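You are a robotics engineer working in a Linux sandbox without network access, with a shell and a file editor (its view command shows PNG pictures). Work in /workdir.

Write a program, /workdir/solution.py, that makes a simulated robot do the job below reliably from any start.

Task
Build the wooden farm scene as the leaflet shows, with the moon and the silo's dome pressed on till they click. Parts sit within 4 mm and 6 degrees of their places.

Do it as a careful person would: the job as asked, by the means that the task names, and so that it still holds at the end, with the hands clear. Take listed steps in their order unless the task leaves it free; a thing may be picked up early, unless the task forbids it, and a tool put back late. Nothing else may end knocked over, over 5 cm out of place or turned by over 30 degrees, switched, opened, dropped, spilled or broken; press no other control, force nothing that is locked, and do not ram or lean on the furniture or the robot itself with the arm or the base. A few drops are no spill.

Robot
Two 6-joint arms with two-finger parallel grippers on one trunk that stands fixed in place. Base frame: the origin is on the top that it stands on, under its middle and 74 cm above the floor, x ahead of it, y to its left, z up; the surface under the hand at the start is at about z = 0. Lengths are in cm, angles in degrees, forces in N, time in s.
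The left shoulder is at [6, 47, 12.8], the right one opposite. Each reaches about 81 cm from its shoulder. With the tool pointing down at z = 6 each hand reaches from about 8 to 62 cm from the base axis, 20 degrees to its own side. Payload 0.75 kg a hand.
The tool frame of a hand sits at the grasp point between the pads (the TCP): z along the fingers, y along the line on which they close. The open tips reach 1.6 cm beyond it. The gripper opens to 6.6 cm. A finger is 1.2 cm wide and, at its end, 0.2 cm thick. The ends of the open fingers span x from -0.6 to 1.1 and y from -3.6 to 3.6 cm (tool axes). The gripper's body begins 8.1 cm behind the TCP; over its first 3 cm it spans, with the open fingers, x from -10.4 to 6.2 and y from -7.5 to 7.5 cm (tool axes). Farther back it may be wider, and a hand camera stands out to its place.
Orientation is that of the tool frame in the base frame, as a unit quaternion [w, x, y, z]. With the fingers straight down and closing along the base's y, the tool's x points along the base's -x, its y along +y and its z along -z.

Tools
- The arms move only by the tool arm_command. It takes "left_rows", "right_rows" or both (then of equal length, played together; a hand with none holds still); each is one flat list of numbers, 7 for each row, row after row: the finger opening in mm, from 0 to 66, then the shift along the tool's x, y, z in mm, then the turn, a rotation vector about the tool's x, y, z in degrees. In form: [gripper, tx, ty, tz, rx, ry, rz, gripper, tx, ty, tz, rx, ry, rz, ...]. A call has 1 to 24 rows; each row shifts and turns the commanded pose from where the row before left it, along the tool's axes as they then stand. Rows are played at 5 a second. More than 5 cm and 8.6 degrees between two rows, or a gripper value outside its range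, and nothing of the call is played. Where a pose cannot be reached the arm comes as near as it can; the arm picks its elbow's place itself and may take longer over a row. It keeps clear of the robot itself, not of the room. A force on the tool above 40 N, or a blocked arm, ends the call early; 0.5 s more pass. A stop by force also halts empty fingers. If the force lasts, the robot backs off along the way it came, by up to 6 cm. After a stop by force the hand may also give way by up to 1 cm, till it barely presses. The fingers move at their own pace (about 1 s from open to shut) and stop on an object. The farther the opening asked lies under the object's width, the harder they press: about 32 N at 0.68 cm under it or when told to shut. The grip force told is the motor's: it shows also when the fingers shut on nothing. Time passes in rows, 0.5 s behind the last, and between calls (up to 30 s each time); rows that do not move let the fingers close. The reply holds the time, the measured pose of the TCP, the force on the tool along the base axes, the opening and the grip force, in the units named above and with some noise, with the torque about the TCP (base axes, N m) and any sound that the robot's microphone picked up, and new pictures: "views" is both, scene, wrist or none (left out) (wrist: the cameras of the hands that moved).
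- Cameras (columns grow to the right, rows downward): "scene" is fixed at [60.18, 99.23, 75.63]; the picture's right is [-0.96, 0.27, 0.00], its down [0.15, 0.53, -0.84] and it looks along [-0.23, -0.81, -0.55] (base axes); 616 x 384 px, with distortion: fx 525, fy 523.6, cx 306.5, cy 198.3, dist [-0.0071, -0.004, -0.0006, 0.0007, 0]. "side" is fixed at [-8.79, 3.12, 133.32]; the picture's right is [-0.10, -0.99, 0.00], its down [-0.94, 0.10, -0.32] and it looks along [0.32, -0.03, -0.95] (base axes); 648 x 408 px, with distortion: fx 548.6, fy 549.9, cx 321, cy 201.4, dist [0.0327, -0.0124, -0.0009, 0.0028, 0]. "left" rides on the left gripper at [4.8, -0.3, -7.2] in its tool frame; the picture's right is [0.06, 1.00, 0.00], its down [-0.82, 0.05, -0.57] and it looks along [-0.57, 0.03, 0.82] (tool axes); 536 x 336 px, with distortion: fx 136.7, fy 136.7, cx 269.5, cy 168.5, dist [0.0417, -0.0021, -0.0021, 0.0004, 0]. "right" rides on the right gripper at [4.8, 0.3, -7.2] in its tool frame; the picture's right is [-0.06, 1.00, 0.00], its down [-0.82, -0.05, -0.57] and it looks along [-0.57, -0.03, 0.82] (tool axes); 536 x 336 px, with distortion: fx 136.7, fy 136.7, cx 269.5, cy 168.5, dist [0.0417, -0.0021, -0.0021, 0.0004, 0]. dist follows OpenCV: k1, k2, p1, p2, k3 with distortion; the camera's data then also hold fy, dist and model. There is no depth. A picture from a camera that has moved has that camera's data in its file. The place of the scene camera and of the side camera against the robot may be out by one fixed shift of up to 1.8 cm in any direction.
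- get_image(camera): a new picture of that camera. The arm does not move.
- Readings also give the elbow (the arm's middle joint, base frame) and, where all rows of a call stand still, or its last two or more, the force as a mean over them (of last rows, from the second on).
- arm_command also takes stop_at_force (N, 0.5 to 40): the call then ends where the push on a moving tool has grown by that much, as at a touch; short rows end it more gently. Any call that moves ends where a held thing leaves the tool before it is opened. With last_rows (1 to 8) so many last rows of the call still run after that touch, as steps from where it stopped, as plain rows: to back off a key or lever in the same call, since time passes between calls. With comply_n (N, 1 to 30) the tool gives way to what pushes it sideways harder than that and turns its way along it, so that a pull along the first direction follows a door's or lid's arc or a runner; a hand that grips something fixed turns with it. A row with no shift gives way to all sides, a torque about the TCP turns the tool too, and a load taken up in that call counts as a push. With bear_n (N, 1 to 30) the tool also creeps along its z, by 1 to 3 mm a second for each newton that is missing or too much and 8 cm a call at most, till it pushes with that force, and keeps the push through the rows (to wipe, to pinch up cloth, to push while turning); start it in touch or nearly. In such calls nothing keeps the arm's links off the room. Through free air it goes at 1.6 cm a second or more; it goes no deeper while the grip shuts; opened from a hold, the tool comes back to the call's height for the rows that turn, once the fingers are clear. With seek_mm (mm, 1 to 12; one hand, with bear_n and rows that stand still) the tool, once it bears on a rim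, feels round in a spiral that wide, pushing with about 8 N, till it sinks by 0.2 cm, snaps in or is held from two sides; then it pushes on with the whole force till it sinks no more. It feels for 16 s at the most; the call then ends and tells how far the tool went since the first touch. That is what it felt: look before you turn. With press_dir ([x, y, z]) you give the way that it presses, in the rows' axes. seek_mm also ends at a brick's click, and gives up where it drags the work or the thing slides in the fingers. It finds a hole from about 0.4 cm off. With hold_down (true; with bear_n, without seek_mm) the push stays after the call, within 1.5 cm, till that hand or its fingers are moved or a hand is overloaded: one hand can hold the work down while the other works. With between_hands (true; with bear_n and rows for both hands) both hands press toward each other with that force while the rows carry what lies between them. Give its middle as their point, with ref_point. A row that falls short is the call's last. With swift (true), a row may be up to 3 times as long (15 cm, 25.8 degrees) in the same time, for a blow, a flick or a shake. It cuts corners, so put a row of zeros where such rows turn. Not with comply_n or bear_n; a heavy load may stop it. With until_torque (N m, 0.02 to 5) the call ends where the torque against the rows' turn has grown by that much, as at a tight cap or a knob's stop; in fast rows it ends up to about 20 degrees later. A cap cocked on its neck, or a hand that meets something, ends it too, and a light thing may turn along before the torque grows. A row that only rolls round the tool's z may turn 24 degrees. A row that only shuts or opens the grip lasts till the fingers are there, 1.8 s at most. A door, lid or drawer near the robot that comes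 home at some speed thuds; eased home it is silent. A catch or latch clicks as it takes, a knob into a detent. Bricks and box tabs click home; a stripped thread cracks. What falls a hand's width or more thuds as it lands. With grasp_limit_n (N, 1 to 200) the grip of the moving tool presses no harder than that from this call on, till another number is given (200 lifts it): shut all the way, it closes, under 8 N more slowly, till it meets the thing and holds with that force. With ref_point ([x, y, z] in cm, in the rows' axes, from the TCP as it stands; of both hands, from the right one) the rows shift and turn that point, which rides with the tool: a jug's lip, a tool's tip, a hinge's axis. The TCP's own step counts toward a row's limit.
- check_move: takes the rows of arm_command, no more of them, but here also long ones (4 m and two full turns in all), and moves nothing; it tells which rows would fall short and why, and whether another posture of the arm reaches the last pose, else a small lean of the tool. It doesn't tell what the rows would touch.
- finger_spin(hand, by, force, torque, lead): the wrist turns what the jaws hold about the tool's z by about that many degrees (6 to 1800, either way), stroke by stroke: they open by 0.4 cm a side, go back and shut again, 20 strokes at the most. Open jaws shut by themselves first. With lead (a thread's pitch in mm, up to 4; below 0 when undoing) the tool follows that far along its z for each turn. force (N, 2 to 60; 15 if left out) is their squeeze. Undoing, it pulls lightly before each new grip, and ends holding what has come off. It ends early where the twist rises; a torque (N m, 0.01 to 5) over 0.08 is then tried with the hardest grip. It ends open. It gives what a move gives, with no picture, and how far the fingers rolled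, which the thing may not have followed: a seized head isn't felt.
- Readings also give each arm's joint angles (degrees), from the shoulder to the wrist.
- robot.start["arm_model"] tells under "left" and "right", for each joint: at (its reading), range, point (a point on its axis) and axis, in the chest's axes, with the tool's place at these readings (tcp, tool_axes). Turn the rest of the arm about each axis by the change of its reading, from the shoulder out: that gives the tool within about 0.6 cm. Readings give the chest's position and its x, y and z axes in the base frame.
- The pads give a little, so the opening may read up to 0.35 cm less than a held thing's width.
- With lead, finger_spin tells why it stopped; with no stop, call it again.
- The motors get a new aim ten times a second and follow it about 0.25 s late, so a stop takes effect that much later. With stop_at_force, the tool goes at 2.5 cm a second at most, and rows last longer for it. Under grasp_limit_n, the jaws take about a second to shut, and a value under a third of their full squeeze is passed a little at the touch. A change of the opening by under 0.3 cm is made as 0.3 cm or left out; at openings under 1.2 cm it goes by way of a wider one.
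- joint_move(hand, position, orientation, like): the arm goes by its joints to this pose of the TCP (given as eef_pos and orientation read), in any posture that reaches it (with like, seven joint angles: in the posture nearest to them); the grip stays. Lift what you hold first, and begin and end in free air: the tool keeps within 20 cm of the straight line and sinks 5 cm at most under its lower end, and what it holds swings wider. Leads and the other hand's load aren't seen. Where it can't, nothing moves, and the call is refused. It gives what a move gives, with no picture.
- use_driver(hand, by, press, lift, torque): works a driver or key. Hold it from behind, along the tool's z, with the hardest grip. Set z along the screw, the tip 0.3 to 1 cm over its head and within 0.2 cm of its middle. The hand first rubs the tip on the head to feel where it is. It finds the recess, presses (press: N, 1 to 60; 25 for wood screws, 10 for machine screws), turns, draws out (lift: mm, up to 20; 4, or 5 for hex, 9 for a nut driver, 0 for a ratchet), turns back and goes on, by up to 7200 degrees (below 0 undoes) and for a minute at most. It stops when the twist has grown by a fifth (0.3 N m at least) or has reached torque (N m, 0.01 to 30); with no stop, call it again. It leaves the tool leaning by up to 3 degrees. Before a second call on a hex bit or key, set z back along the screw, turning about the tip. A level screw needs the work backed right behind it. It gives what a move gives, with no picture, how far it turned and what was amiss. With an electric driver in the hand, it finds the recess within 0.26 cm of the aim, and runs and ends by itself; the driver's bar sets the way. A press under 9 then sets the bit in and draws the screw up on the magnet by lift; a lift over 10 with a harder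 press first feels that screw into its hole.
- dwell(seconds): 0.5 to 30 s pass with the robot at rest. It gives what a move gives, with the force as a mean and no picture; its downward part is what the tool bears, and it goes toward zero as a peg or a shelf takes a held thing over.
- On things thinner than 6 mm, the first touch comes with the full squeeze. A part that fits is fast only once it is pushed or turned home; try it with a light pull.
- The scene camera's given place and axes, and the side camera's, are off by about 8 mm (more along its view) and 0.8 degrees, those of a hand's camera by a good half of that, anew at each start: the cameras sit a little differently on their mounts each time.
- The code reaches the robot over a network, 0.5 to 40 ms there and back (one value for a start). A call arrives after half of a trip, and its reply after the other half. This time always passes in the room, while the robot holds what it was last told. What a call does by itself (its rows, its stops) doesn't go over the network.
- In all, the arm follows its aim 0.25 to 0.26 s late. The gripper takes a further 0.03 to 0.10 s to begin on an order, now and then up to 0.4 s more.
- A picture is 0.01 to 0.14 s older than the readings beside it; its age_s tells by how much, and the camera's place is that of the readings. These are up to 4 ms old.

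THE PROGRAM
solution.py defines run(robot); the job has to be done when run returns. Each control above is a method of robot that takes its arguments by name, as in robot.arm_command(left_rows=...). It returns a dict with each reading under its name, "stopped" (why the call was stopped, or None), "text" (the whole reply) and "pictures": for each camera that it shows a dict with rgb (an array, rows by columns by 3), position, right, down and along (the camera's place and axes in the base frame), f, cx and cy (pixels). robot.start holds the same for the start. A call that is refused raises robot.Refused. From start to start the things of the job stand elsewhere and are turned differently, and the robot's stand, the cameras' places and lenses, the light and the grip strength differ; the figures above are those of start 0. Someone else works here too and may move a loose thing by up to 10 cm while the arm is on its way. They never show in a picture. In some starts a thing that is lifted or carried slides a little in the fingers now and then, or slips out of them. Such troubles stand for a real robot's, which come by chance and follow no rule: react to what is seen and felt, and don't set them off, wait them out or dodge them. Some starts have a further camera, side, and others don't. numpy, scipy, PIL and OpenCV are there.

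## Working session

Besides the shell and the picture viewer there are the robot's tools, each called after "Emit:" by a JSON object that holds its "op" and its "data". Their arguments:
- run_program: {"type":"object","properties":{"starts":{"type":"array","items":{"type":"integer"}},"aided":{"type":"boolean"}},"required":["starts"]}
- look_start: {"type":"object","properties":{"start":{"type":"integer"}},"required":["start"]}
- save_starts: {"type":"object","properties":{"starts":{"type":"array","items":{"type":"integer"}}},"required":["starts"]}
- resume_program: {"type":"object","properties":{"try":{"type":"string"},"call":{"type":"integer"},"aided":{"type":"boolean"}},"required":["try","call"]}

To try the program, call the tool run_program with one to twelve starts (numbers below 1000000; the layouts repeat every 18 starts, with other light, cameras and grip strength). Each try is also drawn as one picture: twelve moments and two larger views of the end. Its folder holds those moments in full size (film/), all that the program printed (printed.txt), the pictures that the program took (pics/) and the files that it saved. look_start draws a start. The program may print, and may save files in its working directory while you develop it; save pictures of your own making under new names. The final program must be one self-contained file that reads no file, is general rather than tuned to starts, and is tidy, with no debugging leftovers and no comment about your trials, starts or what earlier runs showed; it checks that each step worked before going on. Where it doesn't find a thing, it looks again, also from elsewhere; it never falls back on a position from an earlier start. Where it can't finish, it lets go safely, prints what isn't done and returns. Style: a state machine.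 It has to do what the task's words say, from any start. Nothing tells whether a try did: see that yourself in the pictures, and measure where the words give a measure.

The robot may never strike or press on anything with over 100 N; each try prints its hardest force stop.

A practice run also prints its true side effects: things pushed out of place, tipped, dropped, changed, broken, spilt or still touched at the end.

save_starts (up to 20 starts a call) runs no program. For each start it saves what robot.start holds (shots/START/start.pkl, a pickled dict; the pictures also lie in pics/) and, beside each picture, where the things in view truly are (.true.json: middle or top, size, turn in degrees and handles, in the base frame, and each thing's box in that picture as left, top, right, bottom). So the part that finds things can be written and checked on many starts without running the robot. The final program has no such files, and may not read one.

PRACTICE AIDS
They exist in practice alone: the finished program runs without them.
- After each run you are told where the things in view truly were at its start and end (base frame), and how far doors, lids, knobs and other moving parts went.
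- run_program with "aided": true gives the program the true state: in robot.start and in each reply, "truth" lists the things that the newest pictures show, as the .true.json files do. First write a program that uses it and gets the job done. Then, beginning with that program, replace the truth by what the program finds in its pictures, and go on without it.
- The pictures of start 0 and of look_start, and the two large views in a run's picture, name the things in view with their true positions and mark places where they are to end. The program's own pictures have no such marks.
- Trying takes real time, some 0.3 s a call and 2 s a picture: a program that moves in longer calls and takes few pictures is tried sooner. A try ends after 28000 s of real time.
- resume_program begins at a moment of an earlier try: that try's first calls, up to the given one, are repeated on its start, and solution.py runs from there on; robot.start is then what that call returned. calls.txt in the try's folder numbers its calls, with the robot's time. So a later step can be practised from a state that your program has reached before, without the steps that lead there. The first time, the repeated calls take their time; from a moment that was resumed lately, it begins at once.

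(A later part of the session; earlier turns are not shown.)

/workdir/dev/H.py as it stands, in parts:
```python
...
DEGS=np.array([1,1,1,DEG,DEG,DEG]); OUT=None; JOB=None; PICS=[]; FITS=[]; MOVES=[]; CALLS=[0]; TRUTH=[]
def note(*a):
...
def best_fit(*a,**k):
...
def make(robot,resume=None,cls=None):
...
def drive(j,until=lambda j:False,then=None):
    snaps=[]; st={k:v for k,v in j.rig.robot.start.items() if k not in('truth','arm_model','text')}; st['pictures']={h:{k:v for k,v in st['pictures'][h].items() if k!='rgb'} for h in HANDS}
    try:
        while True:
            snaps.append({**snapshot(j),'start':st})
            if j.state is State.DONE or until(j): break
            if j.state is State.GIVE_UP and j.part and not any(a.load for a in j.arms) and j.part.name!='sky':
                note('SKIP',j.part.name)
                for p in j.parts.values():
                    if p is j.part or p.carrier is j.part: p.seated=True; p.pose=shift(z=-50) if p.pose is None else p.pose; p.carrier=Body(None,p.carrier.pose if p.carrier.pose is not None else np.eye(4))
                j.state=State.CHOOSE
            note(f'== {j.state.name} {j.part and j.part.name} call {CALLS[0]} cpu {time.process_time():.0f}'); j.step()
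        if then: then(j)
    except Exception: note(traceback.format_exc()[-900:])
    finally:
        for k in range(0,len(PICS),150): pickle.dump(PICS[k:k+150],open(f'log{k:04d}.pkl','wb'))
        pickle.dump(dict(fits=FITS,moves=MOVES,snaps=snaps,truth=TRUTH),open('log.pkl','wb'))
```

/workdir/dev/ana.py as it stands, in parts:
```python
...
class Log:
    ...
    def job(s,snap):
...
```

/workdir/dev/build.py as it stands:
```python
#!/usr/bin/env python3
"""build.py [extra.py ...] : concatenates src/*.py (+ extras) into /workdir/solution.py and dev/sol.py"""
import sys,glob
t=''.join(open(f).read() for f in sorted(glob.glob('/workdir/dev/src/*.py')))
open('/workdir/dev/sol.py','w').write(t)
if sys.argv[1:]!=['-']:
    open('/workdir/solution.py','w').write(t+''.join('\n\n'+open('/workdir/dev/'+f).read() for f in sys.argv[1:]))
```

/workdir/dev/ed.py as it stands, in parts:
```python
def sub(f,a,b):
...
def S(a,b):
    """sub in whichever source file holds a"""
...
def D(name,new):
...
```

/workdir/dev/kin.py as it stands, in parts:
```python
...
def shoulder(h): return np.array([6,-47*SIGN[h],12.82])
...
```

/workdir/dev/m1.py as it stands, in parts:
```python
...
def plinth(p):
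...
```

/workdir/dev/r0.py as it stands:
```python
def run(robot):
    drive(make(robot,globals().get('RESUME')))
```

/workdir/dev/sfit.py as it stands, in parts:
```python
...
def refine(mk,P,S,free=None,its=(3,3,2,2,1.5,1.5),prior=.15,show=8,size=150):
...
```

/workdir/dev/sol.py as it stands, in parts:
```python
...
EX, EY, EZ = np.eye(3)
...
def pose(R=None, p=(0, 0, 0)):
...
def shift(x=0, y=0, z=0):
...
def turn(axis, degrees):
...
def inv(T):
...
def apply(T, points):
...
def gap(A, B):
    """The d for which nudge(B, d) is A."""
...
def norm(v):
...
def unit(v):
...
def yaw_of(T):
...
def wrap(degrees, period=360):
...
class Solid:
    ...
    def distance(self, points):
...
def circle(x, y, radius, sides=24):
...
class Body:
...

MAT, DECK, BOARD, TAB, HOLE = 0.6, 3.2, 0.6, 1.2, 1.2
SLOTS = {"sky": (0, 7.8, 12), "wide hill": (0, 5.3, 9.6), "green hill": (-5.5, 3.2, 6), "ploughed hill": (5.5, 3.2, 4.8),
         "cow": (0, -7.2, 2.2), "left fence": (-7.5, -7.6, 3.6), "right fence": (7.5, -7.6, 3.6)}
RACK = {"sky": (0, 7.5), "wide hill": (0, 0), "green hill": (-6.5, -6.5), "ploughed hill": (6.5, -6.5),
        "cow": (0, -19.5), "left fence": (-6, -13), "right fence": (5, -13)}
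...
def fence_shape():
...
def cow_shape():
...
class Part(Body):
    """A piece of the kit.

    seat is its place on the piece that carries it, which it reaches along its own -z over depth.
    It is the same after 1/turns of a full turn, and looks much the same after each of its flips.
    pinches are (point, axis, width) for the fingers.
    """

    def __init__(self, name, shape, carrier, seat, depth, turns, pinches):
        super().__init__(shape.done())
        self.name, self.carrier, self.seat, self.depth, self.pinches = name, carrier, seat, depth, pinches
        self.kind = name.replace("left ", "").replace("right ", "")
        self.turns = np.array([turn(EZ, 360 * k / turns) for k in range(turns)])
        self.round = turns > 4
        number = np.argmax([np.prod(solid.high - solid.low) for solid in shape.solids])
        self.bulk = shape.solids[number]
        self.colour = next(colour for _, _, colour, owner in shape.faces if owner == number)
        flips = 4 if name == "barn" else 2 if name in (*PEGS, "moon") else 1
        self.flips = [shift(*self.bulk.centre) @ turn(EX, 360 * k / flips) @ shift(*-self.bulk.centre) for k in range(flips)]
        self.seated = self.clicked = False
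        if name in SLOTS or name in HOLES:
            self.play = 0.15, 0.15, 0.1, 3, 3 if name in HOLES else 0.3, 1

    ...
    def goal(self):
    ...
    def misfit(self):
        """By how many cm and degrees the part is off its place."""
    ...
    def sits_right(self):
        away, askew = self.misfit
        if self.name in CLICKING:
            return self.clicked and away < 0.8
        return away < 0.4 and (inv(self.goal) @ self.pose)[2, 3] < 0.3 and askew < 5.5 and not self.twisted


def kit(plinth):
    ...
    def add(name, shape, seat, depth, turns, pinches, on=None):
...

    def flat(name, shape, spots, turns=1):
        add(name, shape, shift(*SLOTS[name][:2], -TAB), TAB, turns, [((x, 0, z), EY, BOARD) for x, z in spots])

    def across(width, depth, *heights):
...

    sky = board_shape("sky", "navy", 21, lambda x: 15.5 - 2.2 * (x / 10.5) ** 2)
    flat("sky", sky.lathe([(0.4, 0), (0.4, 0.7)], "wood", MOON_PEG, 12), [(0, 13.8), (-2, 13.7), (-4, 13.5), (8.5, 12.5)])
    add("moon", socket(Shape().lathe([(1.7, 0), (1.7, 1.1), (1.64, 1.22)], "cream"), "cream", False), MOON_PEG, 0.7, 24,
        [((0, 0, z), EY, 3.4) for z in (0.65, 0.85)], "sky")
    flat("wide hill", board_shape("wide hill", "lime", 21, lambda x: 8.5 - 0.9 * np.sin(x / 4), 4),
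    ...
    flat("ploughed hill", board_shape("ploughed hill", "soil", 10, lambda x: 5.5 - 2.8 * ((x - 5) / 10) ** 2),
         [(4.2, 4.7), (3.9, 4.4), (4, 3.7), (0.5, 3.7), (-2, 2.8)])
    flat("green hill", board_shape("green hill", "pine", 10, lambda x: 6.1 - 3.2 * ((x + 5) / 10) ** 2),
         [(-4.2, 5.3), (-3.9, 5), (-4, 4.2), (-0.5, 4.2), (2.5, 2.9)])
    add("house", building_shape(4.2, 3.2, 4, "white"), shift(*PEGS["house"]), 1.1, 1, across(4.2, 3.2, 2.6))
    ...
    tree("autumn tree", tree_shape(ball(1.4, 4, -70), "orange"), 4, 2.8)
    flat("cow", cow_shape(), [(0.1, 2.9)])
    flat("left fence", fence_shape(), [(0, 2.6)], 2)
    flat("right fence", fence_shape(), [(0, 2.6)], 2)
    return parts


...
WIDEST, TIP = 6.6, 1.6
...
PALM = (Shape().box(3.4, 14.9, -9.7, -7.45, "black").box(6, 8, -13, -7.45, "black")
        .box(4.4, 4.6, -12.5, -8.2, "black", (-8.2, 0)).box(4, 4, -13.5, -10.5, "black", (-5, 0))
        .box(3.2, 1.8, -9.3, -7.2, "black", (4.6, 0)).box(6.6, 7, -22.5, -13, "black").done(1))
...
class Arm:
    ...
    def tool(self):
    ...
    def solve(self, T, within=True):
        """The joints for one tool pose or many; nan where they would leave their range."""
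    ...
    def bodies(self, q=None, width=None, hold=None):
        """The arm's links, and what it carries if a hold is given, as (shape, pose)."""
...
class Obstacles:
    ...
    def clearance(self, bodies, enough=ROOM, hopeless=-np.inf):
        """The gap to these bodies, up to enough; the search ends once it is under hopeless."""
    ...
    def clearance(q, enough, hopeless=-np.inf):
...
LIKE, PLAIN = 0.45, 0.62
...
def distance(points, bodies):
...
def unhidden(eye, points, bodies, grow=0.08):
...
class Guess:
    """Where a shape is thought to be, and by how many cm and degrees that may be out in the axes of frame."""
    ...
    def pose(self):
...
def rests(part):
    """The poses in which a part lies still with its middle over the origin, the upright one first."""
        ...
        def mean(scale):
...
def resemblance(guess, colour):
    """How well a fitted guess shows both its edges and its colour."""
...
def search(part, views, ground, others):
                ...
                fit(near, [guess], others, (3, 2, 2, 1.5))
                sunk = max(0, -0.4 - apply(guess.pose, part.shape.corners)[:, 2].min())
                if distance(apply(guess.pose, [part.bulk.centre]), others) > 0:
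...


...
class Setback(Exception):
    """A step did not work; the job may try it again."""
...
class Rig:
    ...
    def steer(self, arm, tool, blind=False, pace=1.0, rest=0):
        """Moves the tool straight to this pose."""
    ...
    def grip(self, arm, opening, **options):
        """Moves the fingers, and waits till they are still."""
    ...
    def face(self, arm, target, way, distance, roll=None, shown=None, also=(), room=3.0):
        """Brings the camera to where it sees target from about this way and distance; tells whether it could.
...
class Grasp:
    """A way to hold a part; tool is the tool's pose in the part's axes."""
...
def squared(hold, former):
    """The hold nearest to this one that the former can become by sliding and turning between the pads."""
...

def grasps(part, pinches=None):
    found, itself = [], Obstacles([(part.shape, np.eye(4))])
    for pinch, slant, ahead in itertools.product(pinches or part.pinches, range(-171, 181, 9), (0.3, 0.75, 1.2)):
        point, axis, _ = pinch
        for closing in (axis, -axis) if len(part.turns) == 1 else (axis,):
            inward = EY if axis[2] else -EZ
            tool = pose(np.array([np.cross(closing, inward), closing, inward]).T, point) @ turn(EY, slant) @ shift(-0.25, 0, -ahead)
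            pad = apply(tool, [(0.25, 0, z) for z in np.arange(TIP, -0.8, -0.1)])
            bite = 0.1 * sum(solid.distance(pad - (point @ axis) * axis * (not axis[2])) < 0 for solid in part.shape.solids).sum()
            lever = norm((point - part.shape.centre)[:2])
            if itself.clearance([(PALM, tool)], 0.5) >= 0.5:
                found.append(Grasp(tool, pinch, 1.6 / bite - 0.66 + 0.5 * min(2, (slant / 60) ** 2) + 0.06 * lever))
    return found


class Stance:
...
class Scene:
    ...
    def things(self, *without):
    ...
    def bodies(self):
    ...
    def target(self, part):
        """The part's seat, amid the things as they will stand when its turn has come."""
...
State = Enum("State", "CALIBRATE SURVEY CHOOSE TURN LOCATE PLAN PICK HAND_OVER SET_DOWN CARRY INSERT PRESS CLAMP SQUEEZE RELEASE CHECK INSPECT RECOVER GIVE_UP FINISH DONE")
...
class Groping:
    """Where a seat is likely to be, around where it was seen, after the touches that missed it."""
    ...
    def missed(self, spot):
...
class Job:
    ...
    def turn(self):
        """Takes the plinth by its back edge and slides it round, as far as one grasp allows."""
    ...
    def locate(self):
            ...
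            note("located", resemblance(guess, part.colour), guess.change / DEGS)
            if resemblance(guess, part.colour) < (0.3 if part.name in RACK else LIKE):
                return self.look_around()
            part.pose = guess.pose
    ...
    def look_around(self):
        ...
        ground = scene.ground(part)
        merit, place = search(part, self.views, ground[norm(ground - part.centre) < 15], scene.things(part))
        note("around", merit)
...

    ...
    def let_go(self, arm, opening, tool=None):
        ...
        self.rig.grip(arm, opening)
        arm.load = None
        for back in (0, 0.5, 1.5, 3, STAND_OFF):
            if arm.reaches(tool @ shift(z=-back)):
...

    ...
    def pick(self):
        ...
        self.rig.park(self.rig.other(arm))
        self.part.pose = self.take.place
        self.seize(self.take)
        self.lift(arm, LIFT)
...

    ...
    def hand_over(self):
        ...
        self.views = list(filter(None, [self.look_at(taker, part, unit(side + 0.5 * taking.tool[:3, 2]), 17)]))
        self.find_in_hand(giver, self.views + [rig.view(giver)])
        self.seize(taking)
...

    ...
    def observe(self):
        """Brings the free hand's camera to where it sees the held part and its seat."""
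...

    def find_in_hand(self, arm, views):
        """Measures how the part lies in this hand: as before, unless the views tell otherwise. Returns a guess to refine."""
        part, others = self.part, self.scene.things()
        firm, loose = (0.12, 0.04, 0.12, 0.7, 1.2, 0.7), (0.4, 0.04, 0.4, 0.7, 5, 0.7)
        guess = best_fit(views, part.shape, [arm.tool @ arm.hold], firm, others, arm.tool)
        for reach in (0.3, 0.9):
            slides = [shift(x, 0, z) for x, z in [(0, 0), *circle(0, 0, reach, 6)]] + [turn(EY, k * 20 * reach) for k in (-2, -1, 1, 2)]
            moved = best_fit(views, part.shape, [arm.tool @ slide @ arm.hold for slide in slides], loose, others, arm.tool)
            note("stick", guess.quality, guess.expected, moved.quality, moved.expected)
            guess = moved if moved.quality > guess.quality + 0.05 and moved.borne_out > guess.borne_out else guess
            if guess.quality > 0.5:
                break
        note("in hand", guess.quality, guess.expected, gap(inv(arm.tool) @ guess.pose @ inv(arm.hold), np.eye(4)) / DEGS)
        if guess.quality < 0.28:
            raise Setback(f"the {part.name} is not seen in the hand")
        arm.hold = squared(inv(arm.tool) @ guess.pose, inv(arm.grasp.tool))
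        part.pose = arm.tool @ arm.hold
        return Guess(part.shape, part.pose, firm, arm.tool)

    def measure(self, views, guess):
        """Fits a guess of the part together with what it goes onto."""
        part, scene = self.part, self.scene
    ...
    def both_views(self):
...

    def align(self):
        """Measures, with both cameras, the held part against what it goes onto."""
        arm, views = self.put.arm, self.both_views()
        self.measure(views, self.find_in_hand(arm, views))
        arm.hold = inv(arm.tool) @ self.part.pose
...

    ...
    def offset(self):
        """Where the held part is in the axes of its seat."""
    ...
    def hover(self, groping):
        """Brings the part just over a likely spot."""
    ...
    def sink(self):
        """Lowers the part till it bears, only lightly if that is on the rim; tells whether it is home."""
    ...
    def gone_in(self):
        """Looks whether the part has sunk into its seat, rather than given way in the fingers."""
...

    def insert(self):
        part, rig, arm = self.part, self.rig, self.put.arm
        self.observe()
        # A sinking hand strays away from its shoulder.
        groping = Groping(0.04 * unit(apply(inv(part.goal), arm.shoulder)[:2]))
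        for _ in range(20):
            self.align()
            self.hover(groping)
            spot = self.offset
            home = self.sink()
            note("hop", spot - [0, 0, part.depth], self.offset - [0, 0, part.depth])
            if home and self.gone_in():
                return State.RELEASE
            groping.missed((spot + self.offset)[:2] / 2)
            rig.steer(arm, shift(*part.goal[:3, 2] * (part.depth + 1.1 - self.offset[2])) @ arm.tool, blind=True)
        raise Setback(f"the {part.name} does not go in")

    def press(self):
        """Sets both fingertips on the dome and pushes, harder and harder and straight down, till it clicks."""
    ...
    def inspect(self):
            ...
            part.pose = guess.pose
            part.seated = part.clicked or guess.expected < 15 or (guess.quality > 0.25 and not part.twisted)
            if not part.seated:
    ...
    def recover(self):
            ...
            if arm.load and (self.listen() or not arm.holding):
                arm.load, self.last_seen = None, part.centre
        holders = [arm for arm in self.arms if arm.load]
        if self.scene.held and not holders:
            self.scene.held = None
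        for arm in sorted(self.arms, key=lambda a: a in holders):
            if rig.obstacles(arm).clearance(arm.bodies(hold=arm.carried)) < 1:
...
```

```bash
cd /workdir/dev; grep -h -B1 -A1 "left the tool" /workdir/runs/*/notes.txt | cut -c1-110; ./w 032_start59 770 830 'stick|pq' 120 | head -40; ls /workdir/runs/036_start75/film; for r in 032 034 036; do ls -d /workdir/runs/${r}_* | wc -l; done
```

```text
measure 0.72 [-0.1  -0.02 -0.01  0.34  3.67 -0.02] 0.74 [ 0.02 -0.03 -0.01 -0.08  0.02 -0.05]
STOPPED 1666 stopped in row 1 (right hand): the held thing left the tool; the commanded pose is now the measur
SETBACK INSERT autumn tree the right arm was stopped on its way
--
tow [-0.61 -0.07  0.03  0.3  -0.05 -2.1 ] 5.74 [  8.2 -18.2  -1.3]
STOPPED 123 stopped in row 3 (left hand): the held thing left the tool; the commanded pose is now the measured
SETBACK TURN None the left arm was stopped on its way
--
tow [ 0.12  0.17  0.18 -0.19 -0.21 -1.21] 5.74 [  7.4 -17.9  -1.5]
STOPPED 205 stopped in row 3 (left hand): the held thing left the tool; the commanded pose is now the measured
SETBACK TURN None the left arm was stopped on its way
--
tow [ 0.11  0.29  0.05  0.3  -0.04 -1.09] 5.76 [  5.6 -18.7  -1.6]
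STOPPED 284 stopped in row 3 (left hand): the held thing left the tool; the commanded pose is now the measured
SETBACK TURN None the left arm was stopped on its way
--
tow [ 0.01  0.01  0.14  0.06  0.03 -1.16] 5.78 [  6.7 -20.7  -3.9]
STOPPED 359 stopped in row 3 (left hand): the held thing left the tool; the commanded pose is now the measured
SETBACK TURN None the left arm was stopped on its way
--
tow [-0.01  0.18  0.12 -0.27  0.41  1.01] 6.09 [  8.7 -16.4  -3.5]
STOPPED 112 stopped in row 3 (left hand): the held thing left the tool; the commanded pose is now the measured
SETBACK TURN None the left arm was stopped on its way
--
tow [-1.08  0.53  0.27  0.2   0.14  1.78] 5.94 [11.6 14.2  7.7]
STOPPED 189 stopped in row 4 (right hand): the held thing left the tool; the commanded pose is now the measure
SETBACK TURN None the right arm was stopped on its way
--
tow [0.01 0.1  0.14 0.11 0.02 3.3 ] 6.14 [  9.5 -11.3  -1.2]
STOPPED 258 stopped in row 3 (left hand): the held thing left the tool; the commanded pose is now the measured
SETBACK TURN None the left arm was stopped on its way
--
tow [-0.19 -0.04  0.1   0.15  0.27  1.61] 6.09 [  8.9 -12.4  -0.4]
STOPPED 326 stopped in row 2 (left hand): the held thing left the tool; the commanded pose is now the measured
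SETBACK TURN None the left arm was stopped on its way
--
tow [-0.33  0.38  0.03  0.11 -0.5   2.39] 6.12 [ -9.5 -14.8   2.1]
STOPPED 120 stopped in row 4 (right hand): the held thing left the tool; the commanded pose is now the measure
SETBACK TURN None the right arm was stopped on its way
--
tow [ 0.41  0.15  0.02  0.06 -0.22  0.62] 5.97 [-11.8  17.1  -0.3]
STOPPED 191 stopped in row 4 (left hand): the held thing left the tool; the commanded pose is now the measured
SETBACK TURN None the left arm was stopped on its way
--
tow [ 0.55  0.16  0.07 -0.46 -0.44  0.93] 6.04 [-11.   17.3  -1. ]
STOPPED 259 stopped in row 3 (left hand): the held thing left the tool; the commanded pose is now the measured
SETBACK TURN None the left arm was stopped on its way
--
tow [ 0.56  0.19  0.05 -0.62 -0.16  1.11] 6.04 [-0.3 -3.2  2.1]
STOPPED 333 stopped in row 4 (left hand): the held thing left the tool; the commanded pose is now the measured
SETBACK TURN None the left arm was stopped on its way
--
tow 2.12 [-0.05 -0.42 -1.32 -0.79 -0.44 -0.45] 6.06 [-5.8 13.8 -6.7]
STOPPED 131 stopped in row 3 (left hand): the held thing left the tool; the commanded pose is now the measured
SETBACK TURN None the left arm was stopped on its way
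--
tow 1.15 [ 0.21  0.06 -0.35 -0.78 -0.56  2.38] 6.12 [ 10.5 -15.9  -3.8]
STOPPED 185 stopped in row 3 (left hand): the held thing left the tool; the commanded pose is now the measured
SETBACK TURN None the left arm was stopped on its way 
--
tow 1.87 [ 0.36  0.05 -0.46 -1.35 -0.31  1.86] 6.14 [  7.5 -15.6 -10.7]
STOPPED 213 stopped in row 3 (left hand): the held thing left the tool; the commanded pose is now the measured
SETBACK TURN None the left arm was stopped on its way 
--
tow 1.69 [ 0.39 -0.09 -0.56 -1.08 -0.84  1.57] 6.16 [  8.1 -13.5  -7.8]
STOPPED 228 stopped in row 3 (left hand): the held thing left the tool; the commanded pose is now the measured
SETBACK TURN None the left arm was stopped on its way 
--
tow 1.78 [ 0.23 -0.13 -0.67 -1.37 -0.61  0.7 ] 6.12 [  8.7 -14.6  -8.8]
STOPPED 252 stopped in row 3 (left hand): the held thing left the tool; the commanded pose is now the measured
SETBACK TURN None the left arm was stopped on its way 
--
== CARRY house roof call 847 cpu 84
STOPPED 848 stopped in row 7 (right hand): the held thing left the tool; the commanded pose is now the measure
SETBACK CARRY house roof the right arm was stopped on its way 
--
== CARRY barn roof call 897 cpu 130
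STOPPED 898 stopped in row 12 (right hand): the held thing left the tool; the commanded pose is now the measur
SETBACK CARRY barn roof the right arm was stopped on its way 
== PLAN barn call 771
plan left left False 2.27 44.84 6.20
== PICK barn call 771
again 0.92 78.53 87.25 [0.01 -0.11 0.06 -0.06 0.04 -0.06]
grip 4.90 27.80 [-0.08 0.2 -0.1 -0.68 -0.11 0.08]
== CARRY barn call 789
== INSERT barn call 794
in hand 0.77 172.00 [-0.18 -0.02 0.03 0.04 -0.53 -0.4]
measure 0.75 [0.02 -0.03 -0.04 0.16 -0.21 -0.31] 0.87 [-0.04 -0.08 -0.02 0.18 0.1 -0.1]
hop [-0.12 -0.05 -0.] [0.03 0.06 -1.07]
== RELEASE barn call 811
== CHECK barn call 818
measure 0.76 [-0.21 0.32 -0.45 0.16 0.12 -0.36] 0.92 [-0.03 0.03 -0.01 -0.09 0.2 0.07]
CHECK 0.76 [0.01 0.02 -0.02] 0.02 0.38
== CHOOSE barn call 820
== LOCATE house roof call 820
located 0.76 [-0.01 0.02 -0.01 -0.19 -0.08 0.08]
== PLAN house roof call 830
plan right right False 1.84 0.37 5.80
== PICK house roof call 830
again 0.83 82.89 90.75 [-0.01 -0.03 0.04 -0.34 -0.01 -0.07]
grip 3.53 28.40 [0.06 -0.01 0.08 0.1 0.14 0.32]
00_0s.png
01_51s.png
02_98s.png
03_179s.png
04_312s.png
05_481s.png
06_698s.png
07_860s.png
08_1061s.png
09_1382s.png
10_1699s.png
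11_2000s.png
9
11
9
```

```bash
cd /workdir/dev; cat > y.py <<'E'
from ed import *
S("MAT, DECK, BOARD, TAB, HOLE = 0.6, 3.2, 0.6, 1.2, 1.2","MAT, DECK, BOARD, TAB, HOLE = 0.6, 3.2, 0.6, 1.2, 1.33")
S("        self.round = turns > 4\n","        self.round, self.swivels = turns > 4, name == \"autumn tree\"\n")
S("    pinches are (point, axis, width) for the fingers.\n","    pinches are (point, axis, width) for the fingers. If it swivels, it can turn every way between them.\n")
S('''        self.kind = name.replace("left ", "").replace("right ", "")\n''','')
D('twisted','''    def twist(self):
        """By how many degrees the play of a roof, added to that of its building, has turned it on the plinth."""
        return abs(wrap(yaw_of(self.pose) - yaw_of(self.carrier.carrier.pose), 180)) if "roof" in self.name else 0''')
S("askew < 5.5 and not self.twisted","askew < 5.5 and self.twist < 4")
S("guess.quality > 0.25 and not part.twisted","guess.quality > 0.25 and part.twist < 5.7")
D('ground','''    def floor(self, points):
        """The height of the table, the mat or the plinth under each of these points."""
        def over(body):
            solid = body.shape.solids[0]
            return (np.abs(apply(inv(body.pose), points) - solid.centre) < solid.high - solid.centre)[..., :2].all(-1)

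        return np.where(over(self.plinth), DECK, MAT * over(self.mat))

    def ground(self, *without, pitch=0.7):
        """Points of the floor on which nothing is known to stand."""
        points = np.mgrid[3:68:pitch, -52:48:pitch, 0:1].reshape(3, -1).T
        points[:, 2] = self.floor(points)
        return points[distance(points + 0.8 * EZ, self.things(*without)) > 0.3]''')
S("sunk = max(0, -0.4 - apply(guess.pose, part.shape.corners)[:, 2].min())","sunk = max(0, max(-0.4, ground[k, 2] - 1) - apply(guess.pose, part.shape.corners)[:, 2].min())")
S('''            if resemblance(guess, part.colour) < (0.3 if part.name in RACK else LIKE):
''','''            buried = apply(guess.pose, part.shape.corners)[:, 2].min() < scene.floor(apply(guess.pose, part.shape.centre)) - 2
            if buried or resemblance(guess, part.colour) < (0.3 if part.name in RACK else LIKE):
''')
S("ground[norm(ground - part.centre) < 15]","ground[norm((ground - part.centre)[:, :2]) < 15]")
S("        self.part.pose = self.take.place\n","        self.part.pose = self.taken_from = self.take.place\n")
S('''                arm.load, self.last_seen = None, part.centre
''','''                arm.load = None
''')
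S('''        if self.scene.held and not holders:
            self.scene.held = None
''','''        if self.scene.held and not holders:
            self.scene.held, part.pose = None, part.goal if part.misfit[0] < 3 else self.taken_from
''')
D('observe','''    def observe(self, before=None):
        """Brings the free hand's camera to where it sees the held part over its seat, and from another side than before."""
        def shown(eye):
            sides = [unit((point - part.centre)[:2]) for point in (eye, before.pose[:3, 3])] if before else (EX, -EX)
            return unhidden(eye, points, screens, 0.5 if part.swivels else 0.08).mean() * min(1, 0.3 + 0.7 * norm(sides[0] - sides[1]))

        part, arm = self.part, self.put.arm
        other = self.rig.other(arm)
        side = arm.tool[:3, 1] * [1, 1, 0]
        back = self.plinth.pose[:3, 1]
        way = unit(side * np.sign(side @ (back + 0.5 * unit(part.centre - other.shoulder))) + 0.4 * back - 0.8 * EZ)
        way = apply(turn(EZ, self.elsewhere), way)
        screens = self.scene.things() + arm.bodies()
        points = part.shape.points[part.shape.points[:, 2] < (part.depth if part.swivels else np.inf)]
        points = apply(part.pose, points[::len(points) // 30])
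        home = arm.bodies(arm.solve(self.over(0), within=False))
        middle = (part.centre + part.pose[:3, 3]) / 2
        if not self.rig.face(other, middle, way, 13 + 0.6 * part.shape.radius, shown=shown, also=home, room=2) and not before:
            raise Setback(f"the {part.name} cannot be seen at its place")''')
D('find_in_hand','''    def find_in_hand(self, arm, views):
        """Measures how the part lies in this hand: as before, unless the views tell otherwise. Returns a guess to refine."""
        part, others = self.part, self.scene.things()
        roll, pitch, axes = (4, 4, np.eye(3)) if part.swivels else (0.7, 1.2, [EY])
        firm, loose = (0.12, 0.04, 0.12, roll, pitch, roll), (0.4, 0.04, 0.4, roll, 5, roll)
        guess = best_fit(views, part.shape, [arm.tool @ arm.hold], firm, others, arm.tool)
        for reach in (0.3, 0.9):
            slides = [shift(x, 0, z) for x, z in [(0, 0), *circle(0, 0, reach, 6)]]
            slides += [turn(axis, k * 20 * reach) for axis in axes for k in (-2, -1, 1, 2)]
            moved = best_fit(views, part.shape, [arm.tool @ slide @ arm.hold for slide in slides], loose, others, arm.tool)
            note("stick", guess.quality, guess.expected, moved.quality, moved.expected)
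            guess = moved if moved.quality > guess.quality + 0.05 and moved.borne_out > guess.borne_out else guess
            if guess.quality > (0.8 if part.swivels else 0.5):
                break
        note("in hand", guess.quality, guess.expected, gap(inv(arm.tool) @ guess.pose @ inv(arm.hold), np.eye(4)) / DEGS)
        if guess.quality < 0.28:
            raise Setback(f"the {part.name} is not seen in the hand")
        hold = inv(arm.tool) @ guess.pose
        arm.hold = hold if part.swivels else squared(hold, inv(arm.grasp.tool))
        part.pose = arm.tool @ arm.hold
        return Guess(part.shape, part.pose, firm, arm.tool)''')
S('''    def align(self):
        """Measures, with both cameras, the held part against what it goes onto."""
        arm, views = self.put.arm, self.both_views()
''','''    def align(self, thoroughly=False):
        """Measures, with both cameras, the held part against what it goes onto; if thoroughly, also from a third side."""
        arm, views = self.put.arm, self.both_views()
        if thoroughly:
            self.observe(views[1])
            views = self.both_views() + views[1:]
''')
D('insert','''    def insert(self):
        """Tries likely spots till the part sinks in, and begins afresh from another view after every few."""
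        part, rig, arm = self.part, self.rig, self.put.arm
        self.observe()
        for series in range(3):
            # A sinking hand strays away from its shoulder.
            groping = Groping(0.04 * unit(apply(inv(part.goal), arm.shoulder)[:2]))
            for touch in range(7):
                self.align(part.swivels or (series and not touch))
                self.hover(groping)
                spot = self.offset
                home = self.sink()
                note("hop", spot - [0, 0, part.depth], self.offset - [0, 0, part.depth])
                if home and self.gone_in():
                    return State.RELEASE
                groping.missed((spot + self.offset)[:2] / 2)
                rig.steer(arm, shift(*part.goal[:3, 2] * (part.depth + 1.1 - self.offset[2])) @ arm.tool, blind=True)
        raise Setback(f"the {part.name} does not go in")''')
E
python3 y.py; grep -n "kind" src/*.py | head; python3 build.py H.py r0.py; cat res.py
```

```text
src/d_see.py:330:    found, kinds = [], []
src/d_see.py:334:        if (planes[:, :3] @ under + planes[:, 3]).max() < 0.01 and all(norm(down - other) > 0.4 for other in kinds):
src/d_see.py:335:            kinds.append(down)
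src/f_plan.py:146:        for k in np.argsort(both, kind="stable")[:min(25, np.isfinite(both).sum())]:
"""res.py RUN STATE PART [n] : writes R.py (RESUME string) for the n-th (default last) snapshot of that state, prints the call number"""
import sys,glob,pickle,base64
d=sorted(glob.glob(f'/workdir/runs/{sys.argv[1]}*'))[-1]; S=pickle.load(open(d+'/log.pkl','rb'))['snaps']
s=[s for s in S if s['state']==sys.argv[2] and str(s['part'])==sys.argv[3]][int(sys.argv[4]) if sys.argv[4:] else -1]
open('/workdir/dev/R.py','w').write('RESUME=%r\n'%base64.b64encode(pickle.dumps(s)).decode()); print(d.split('/')[-1],s['calls'])
```

```bash
cd /workdir/dev; python3 res.py 036_start72 LOCATE "autumn tree" 1; cat > r3.py <<'E'
def run(robot):
    j=make(robot,globals().get('RESUME')); p=j.part
    drive(j,lambda j:p.seated)
E
python3 build.py H.py R.py r3.py
```

```text
036_start72 1269
```

Emit:
{"op": "resume_program", "data": {"try": "036_start72", "call": 1269}}

```text
start 72: the program ran to its end; ended at 1891 s after 79 calls; force stops 0; side effects: none; picture: runs/037_start72/film.png
truly, at the start (base frame, cm): farm plinth middle [30.0, -2.0, 2.5], turned -90.0 degrees; night sky panel middle [46.6, 25.0, 8.4], turned -90.0 degrees; wide hill middle [39.5, 25.0, 5.3], turned -90.0 degrees; dark green hill middle [33.0, 31.5, 3.7], turned -90.0 degrees; ploughed hill middle [33.0, 18.5, 3.4], turned -90.0 degrees; picket fence middle [26.5, 31.0, 2.6], turned -90.0 degrees; picket fence middle [26.5, 20.0, 2.6], turned -90.0 degrees; wooden cow middle [20.0, 25.4, 3.0], turned -90.0 degrees; tall fir middle [46.6, -12.7, 5.0], turned 48.0 degrees; short fir middle [42.6, -41.9, 4.0], turned 111.0 degrees; short fir middle [33.8, -35.8, 4.0], turned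 10.0 degrees; autumn tree middle [52.7, -31.8, 1.1], turned 115.0 degrees; wooden barn middle [44.3, -1.8, 2.8], turned -126.0 degrees; barn roof middle [28.0, -22.0, 2.1], turned -90.0 degrees; wooden house middle [41.1, -24.8, 3.0], turned -169.0 degrees; house roof middle [22.0, -30.6, 2.1], turned -144.0 degrees
truly, at the end (base frame, cm): farm plinth middle [30.2, -2.3, 2.5], turned -91.0 degrees; night sky panel middle [37.6, -2.5, 9.7], turned -91.0 degrees; wide hill middle [35.5, -2.4, 6.6], turned -91.0 degrees; dark green hill middle [33.5, 3.1, 5.0], turned -91.0 degrees; ploughed hill middle [33.3, -7.9, 4.7], turned -91.0 degrees; picket fence middle [26.5, 31.0, 2.6], turned -90.0 degrees; picket fence middle [26.5, 20.0, 2.6], turned -90.0 degrees; wooden cow middle [20.0, 25.3, 3.0], turned -90.0 degrees; tall fir middle [30.6, -12.3, 6.3], turned -16.0 degrees; short fir middle [25.4, -12.3, 5.3], turned -160.0 degrees; short fir middle [25.7, 7.8, 5.3], turned -167.0 degrees; autumn tree middle [26.6, -3.5, 4.5], turned 104.0 degrees; wooden barn middle [29.5, 3.9, 5.4], turned -92.0 degrees; barn roof middle [29.5, 3.9, 8.3], turned -93.0 degrees; wooden house middle [28.7, -7.5, 5.6], turned -91.0 degrees; house roof middle [28.7, -7.5, 8.7], turned -91.0 degrees
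```

```bash
cd /workdir/dev; ./w 037 0 9999 'pq|down' 140 | head -50
```

```text
== LOCATE autumn tree call 1269
located 0.70 [-0.03 -0.01 0.23 -0.46 0.34 0.86]
== PLAN autumn tree call 1277
plan left left False 2.51 36.60 5.00
== PICK autumn tree call 1277
again 0.80 44.75 46.00 [-0.08 -0.04 0.09 0.33 -0.05 0.26]
grip 2.60 30.00 [-0.02 0.1 0.13 0.09 0.01 -0.11]
== CARRY autumn tree call 1296
== INSERT autumn tree call 1300
stick 0.86 95.00 0.86 92.00
in hand 0.86 95.00 [-0.04 -0. -0.08 1.36 -0.67 -0.]
measure 0.85 [0.03 0. -0.06 0.79 0.15 0.02] 0.82 [-0.18 0.13 0.04 -0.04 0.36 0.18]
hop [-0.07 -0.05 0.16] [-0.11 0.1 -0.06]
stick 0.82 93.00 0.82 95.00
in hand 0.82 93.00 [-0.02 0.01 0.05 -0.53 -0.25 -0.27]
measure 0.81 [0.02 0. -0.03 0.46 -0.09 0.33] 0.82 [0.02 -0. -0.01 0.11 0.1 0.06]
hop [-0.04 -0.06 0.22] [0.07 0.11 -1.4]
stick 0.84 34.00 0.86 35.00
in hand 0.84 34.00 [0. 0. 0.06 0.2 -2.06 -0.87]
measure 0.85 [0.03 0.01 0.01 0.66 -1.72 0.39] 0.75 [-0.02 -0.01 -0.02 -0.28 0.14 -0.32]
gone in [-0.08 -0.04 -0.13] 0.17 3.68
== RELEASE autumn tree call 1338
== CHECK autumn tree call 1346
measure 0.67 [-0.25 -0. 0.01 -2.19 -1.98 -0.19] 0.82 [-0.01 -0.05 0.02 0.07 -0.03 0.09]
CHECK 0.67 [-0.01 0.02 -0.07] 0.08 0.32
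```

```bash
cd /workdir/dev; cat > y.py <<'E'
from ed import *
S('''    def flat(name, shape, spots, turns=1):
        add(name, shape, shift(*SLOTS[name][:2], -TAB), TAB, turns, [((x, 0, z), EY, BOARD) for x, z in spots])
''','''    def flat(name, shape, spots, edgewise=(), turns=1):
        add(name, shape, shift(*SLOTS[name][:2], -TAB), TAB, turns, [*(((x, 0, z), EY, BOARD) for x, z in spots), *edgewise])
''')
S("(0.5, 3.7), (-2, 2.8)])","(0.5, 3.7), (-2, 2.8)], [((1.2, 0, 2.6), EZ, 5.2)])")
S("(-0.5, 4.2), (2.5, 2.9)])","(-0.5, 4.2), (2.5, 2.9)], [((-1.2, 0, 2.87), EZ, 5.75)])")
S('''    flat("cow", cow_shape(), [(0.1, 2.9)])
    flat("left fence", fence_shape(), [(0, 2.6)], 2)
    flat("right fence", fence_shape(), [(0, 2.6)], 2)
''','''    flat("cow", cow_shape(), [(0.1, 2.9)], [((0.18, 0, 1.9), EX, 3.2)])
    for name in ("left fence", "right fence"):
        flat(name, fence_shape(), [(0, 2.6)], [((x, 0, 2.6), EZ, 2.8) for x in (-2.4, 2.4)] + [((0, 0, 2.2), EX, 6)], 2)
''')
D('grasps','''def grasps(part, pinches=None):
    """The ways to hold a part. A board is held by its edges only as it has to be when it lies flat: with the very tips."""
    found, itself = [], Obstacles([(part.shape, np.eye(4))])
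    for pinch in pinches or part.pinches:
        point, axis, _ = pinch
        edgewise, inward = part.name in SLOTS and not axis[1], EY if axis[2] else -EZ
        closings = (axis, -axis) if len(part.turns) == 1 or axis[2] else (axis,)
        for slant, ahead, closing in itertools.product(range(-171, 181, 9), (1.42,) if edgewise else (0.3, 0.75, 1.2), closings):
            tool = pose(np.array([np.cross(closing, inward), closing, inward]).T, point) @ turn(EY, slant) @ shift(-0.25, 0, -ahead)
            pad = apply(tool, [(0.25, 0, z) for z in np.arange(TIP, -0.8, -0.1)])
            bite = 0.1 * sum(solid.distance(pad - (point @ axis) * axis * (not axis[2])) < 0 for solid in part.shape.solids).sum()
            lever = norm((point - part.shape.centre)[:2])
            if (not edgewise or abs(tool[1, 2]) > 0.98) and itself.clearance([(PALM, tool)], 0.5) >= 0.5:
                found.append(Grasp(tool, pinch, 1.6 / bite - 0.66 + 0.5 * min(2, (slant / 60) ** 2) + 0.06 * lever))
    return found''')
sub('H.py',"p.carrier=Body(None,p.carrier.pose if p.carrier.pose is not None else np.eye(4))","p.carrier=Body(None,p.carrier.pose if p.carrier.pose is not None else np.eye(4)); p.carrier.carrier=p; p.clicked=True")
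sub('H.py',"            note(f'== {j.state.name}","""            if j.state is State.CARRY and j.part.name in globals().get('DROP',()):
                DROP.remove(j.part.name); a=j.put.arm; rs=np.random.default_rng(CALLS[0]); note('NB DROP',j.part.name)
                j.rig.steer(a,shift(-rs.random(),rs.random()-.5,.5)@a.tool); j.rig.grip(a,a.width+1); j.rig.steer(a,shift(z=3)@a.tool@shift(z=-3)); j.rig.grip(a,0); j.setbacks[j.part]+=1; j.state=State.RECOVER
            note(f'== {j.state.name}""")
E
python3 y.py; python3 build.py -; cat > x.py <<'E'
from ana import *
import time
L=Log('036_start73')
rs=np.random.default_rng(0)
for n in ('ploughed hill','green hill','cow','left fence','right fence'):
  s=[s for s in L.snaps if s['state']=='PLAN' and s['part']==n][0]
  for t in range(3):
    j=L.job(s); p=j.part; S=j.scene
    R=rests(p)
    if t==0: print(n,[tuple(r[2,:3].round(1)) for r in R] if 0 else len(R))
    else:
        r=[r for r in R if abs(r[2,1])>.9][t-1]
        p.pose=shift(18+rs.normal(),18+3*rs.normal(),0)@turn(EZ,rs.random()*360)@r; p.pose[2,3]+=S.floor(p.centre)
    t0=time.time(); w=S.way(p,j.arms,S.target(p),False)
    print('  ',t,w and (round(w.cost,1),w.take.arm.hand,w.put.arm.hand,w.take.grasp.width,w.put.grasp.width,w.aside),round(time.time()-t0))
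E
python3 x.py
```

```text
ploughed hill 5
   0 (np.float64(6.3), 'left', 'right', 0.6, 0.6, False) 2
   1 (np.float64(9.1), 'left', 'right', 5.2, 0.6, False) 2
   2 (np.float64(11.0), 'left', 'right', 5.2, 0.6, False) 2
green hill 5
   0 (np.float64(4.1), 'left', 'left', 0.6, 0.6, False) 2
   1 None 2
   2 None 2
cow 6
   0 (np.float64(2.2), 'left', 'left', 0.6, 0.6, False) 0
   1 (np.float64(8.6), 'left', 'right', 3.2, 0.6, False) 1
   2 (np.float64(8.6), 'left', 'right', 3.2, 0.6, False) 1
left fence 8
   0 (np.float64(2.0), 'left', 'left', 0.6, 0.6, False) 0
   1 (np.float64(7.4), 'left', 'right', 2.8, 0.6, False) 1
   2 (np.float64(7.2), 'left', 'right', 2.8, 0.6, False) 1
right fence 8
   0 (np.float64(2.1), 'left', 'left', 0.6, 0.6, False) 0
   1 (np.float64(7.6), 'left', 'right', 2.8, 0.6, False) 1
   2 (np.float64(8.0), 'left', 'right', 6, 0.6, False) 1
```

```bash
cd /workdir/dev; cat > r4.py <<'E'
DROP=['moon','ploughed hill','house','silo','barn','house roof','dome','barn roof','tall fir','left fir','autumn tree','cow','left fence','right fence']
def run(robot):
    drive(make(robot,globals().get('RESUME')))
E
python3 build.py H.py r4.py
```

```text
(no output)
```

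Emit:
{"op": "run_program", "data": {"starts": [75,76,78], "aided": true}}

```text
start 75: the program ran to its end; ended at 3189 s after 2225 calls; force stops 0; side effects: none; picture: runs/038_start75/film.png
truly, at the start (base frame, cm): farm plinth middle [35.0, 3.0, 2.5], turned -90.0 degrees; night sky panel middle [51.6, 30.0, 8.4], turned -90.0 degrees; wide hill middle [44.5, 30.0, 5.3], turned -90.0 degrees; dark green hill middle [38.0, 36.5, 3.7], turned -90.0 degrees; ploughed hill middle [38.0, 23.5, 3.4], turned -90.0 degrees; picket fence middle [31.5, 36.0, 2.6], turned -90.0 degrees; picket fence middle [31.5, 25.0, 2.6], turned -90.0 degrees; wooden cow middle [25.0, 30.4, 3.0], turned -90.0 degrees; tall fir middle [50.5, -13.1, 5.0], turned 31.0 degrees; short fir middle [54.3, -36.2, 4.0], turned 101.0 degrees; short fir middle [46.6, -34.1, 4.0], turned 43.0 degrees; autumn tree middle [34.7, -31.0, 3.3], turned -156.0 degrees; wooden barn middle [41.1, -13.7, 2.8], turned 12.0 degrees; barn roof middle [31.6, -13.5, 2.1], turned -15.0 degrees; wooden house middle [53.6, -22.7, 3.0], turned 105.0 degrees; house roof middle [32.3, -36.8, 2.1], turned 81.0 degrees
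truly, at the end (base frame, cm): farm plinth middle [34.9, 3.0, 2.5], turned -90.0 degrees; night sky panel middle [42.3, 3.0, 9.7], turned -90.0 degrees; wide hill middle [40.2, 3.0, 6.6], turned -90.0 degrees; dark green hill middle [38.1, 8.5, 5.0], turned -90.0 degrees; ploughed hill middle [25.2, -25.2, 0.9], turned -3.0 degrees; picket fence middle [27.3, 10.5, 3.9], turned 90.0 degrees; picket fence middle [33.8, 25.3, 1.6], turned -90.0 degrees; wooden cow middle [27.3, 31.4, 1.7], turned -66.0 degrees; tall fir middle [35.5, -7.0, 6.3], turned 50.0 degrees; short fir middle [30.3, -7.0, 5.3], turned 141.0 degrees; short fir middle [5.9, -18.9, 1.2], turned 171.0 degrees; autumn tree middle [31.3, 1.8, 4.5], turned 14.0 degrees; wooden barn middle [34.1, 9.2, 5.4], turned -90.0 degrees; barn roof middle [34.1, 9.3, 8.3], turned -90.0 degrees; wooden house middle [33.5, -2.2, 5.6], turned -90.0 degrees; house roof middle [33.5, -2.1, 8.7], turned -92.0 degrees

start 76: the program ran to its end; ended at 2883 s after 2015 calls; force stops 0; side effects: none; picture: runs/038_start76/film.png
truly, at the start (base frame, cm): farm plinth middle [30.0, -2.0, 2.5], turned -90.0 degrees; night sky panel middle [46.6, 25.0, 8.4], turned -90.0 degrees; wide hill middle [39.5, 25.0, 5.3], turned -90.0 degrees; dark green hill middle [33.0, 31.5, 3.7], turned -90.0 degrees; ploughed hill middle [33.0, 18.5, 3.4], turned -90.0 degrees; picket fence middle [26.5, 31.0, 2.6], turned -90.0 degrees; picket fence middle [26.5, 20.0, 2.6], turned -90.0 degrees; wooden cow middle [20.0, 25.4, 3.0], turned -90.0 degrees; tall fir middle [46.3, 0.8, 5.0], turned 27.0 degrees; short fir middle [32.2, -43.0, 3.4], turned 9.0 degrees; short fir middle [51.0, -31.5, 3.4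], turned -61.0 degrees; autumn tree middle [43.9, -39.1, 3.3], turned 171.0 degrees; wooden barn middle [38.4, -20.2, 2.8], turned -132.0 degrees; barn roof middle [28.0, -22.0, 2.1], turned -90.0 degrees; wooden house middle [40.6, -27.4, 3.0], turned -70.0 degrees; house roof middle [24.8, -35.5, 2.1], turned -18.0 degrees
truly, at the end (base frame, cm): farm plinth middle [29.9, -2.0, 2.5], turned -90.0 degrees; night sky panel middle [37.4, -2.0, 9.7], turned -90.0 degrees; wide hill middle [35.2, -2.0, 6.6], turned -90.0 degrees; dark green hill middle [33.2, 3.5, 5.0], turned -90.0 degrees; ploughed hill middle [14.1, -5.1, 0.7], turned -107.0 degrees; picket fence middle [22.3, 5.7, 4.7], turned 89.0 degrees; picket fence middle [26.5, 20.0, 2.6], turned -90.0 degrees; wooden cow middle [22.6, 25.2, 1.6], turned -90.0 degrees; tall fir middle [30.5, -12.0, 6.3], turned 6.0 degrees; short fir middle [25.3, 8.0, 5.3], turned 149.0 degrees; short fir middle [25.3, -12.0, 5.3], turned -78.0 degrees; autumn tree middle [26.3, -3.2, 4.5], turned 33.0 degrees; wooden barn middle [29.2, 4.2, 5.4], turned -90.0 degrees; barn roof middle [29.1, 4.2, 8.3], turned -90.0 degrees; wooden house middle [28.5, -7.2, 5.6], turned -90.0 degrees; house roof middle [28.5, -7.2, 8.7], turned 89.0 degrees
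Stopped because no hand can bring the left fence to its place. Not done: left fence, right fence.

start 78: the program ran to its end; ended at 3997 s after 2573 calls; force stops 0; side effects: none; picture: runs/038_start78/film.png
truly, at the start (base frame, cm): farm plinth middle [35.0, 3.0, 2.5], turned -90.0 degrees; night sky panel middle [51.6, 30.0, 8.4], turned -90.0 degrees; wide hill middle [44.5, 30.0, 5.3], turned -90.0 degrees; dark green hill middle [38.0, 36.5, 3.7], turned -90.0 degrees; ploughed hill middle [38.0, 23.5, 3.4], turned -90.0 degrees; picket fence middle [31.5, 36.0, 2.6], turned -90.0 degrees; picket fence middle [31.5, 25.0, 2.6], turned -90.0 degrees; wooden cow middle [25.0, 30.4, 3.0], turned -90.0 degrees; tall fir middle [50.3, 1.6, 5.0], turned 171.0 degrees; short fir middle [41.0, -23.4, 4.0], turned 7.0 degrees; short fir middle [44.8, -25.8, 4.0], turned -174.0 degrees; autumn tree middle [52.9, -19.6, 3.3], turned 112.0 degrees; wooden barn middle [50.0, 8.5, 2.8], turned -140.0 degrees; barn roof middle [23.7, -16.1, 2.1], turned -112.0 degrees; wooden house middle [38.1, -34.8, 3.0], turned -79.0 degrees; house roof middle [32.4, -21.6, 2.1], turned 71.0 degrees
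truly, at the end (base frame, cm): farm plinth middle [35.0, 3.0, 2.5], turned -90.0 degrees; night sky panel middle [42.4, 3.0, 9.7], turned -90.0 degrees; wide hill middle [40.3, 3.0, 6.6], turned -90.0 degrees; dark green hill middle [38.2, 8.5, 5.0], turned -90.0 degrees; ploughed hill middle [6.3, -26.3, 5.0], turned 142.0 degrees; picket fence middle [33.1, 36.2, 1.8], turned -90.0 degrees; picket fence middle [34.5, 18.4, 0.9], turned 106.0 degrees; wooden cow middle [24.7, 26.3, 3.0], turned 89.0 degrees; tall fir middle [35.5, -7.0, 6.3], turned -29.0 degrees; short fir middle [30.4, 13.0, 5.3], turned 55.0 degrees; short fir middle [30.3, -7.0, 5.3], turned -133.0 degrees; autumn tree middle [62.9, -21.6, 1.8], turned 60.0 degrees; wooden barn middle [34.2, 9.2, 5.4], turned -90.0 degrees; barn roof middle [34.2, 9.1, 8.3], turned -90.0 degrees; wooden house middle [33.6, -2.2, 5.6], turned -90.0 degrees; house roof middle [33.6, -2.2, 8.7], turned 90.0 degrees
```

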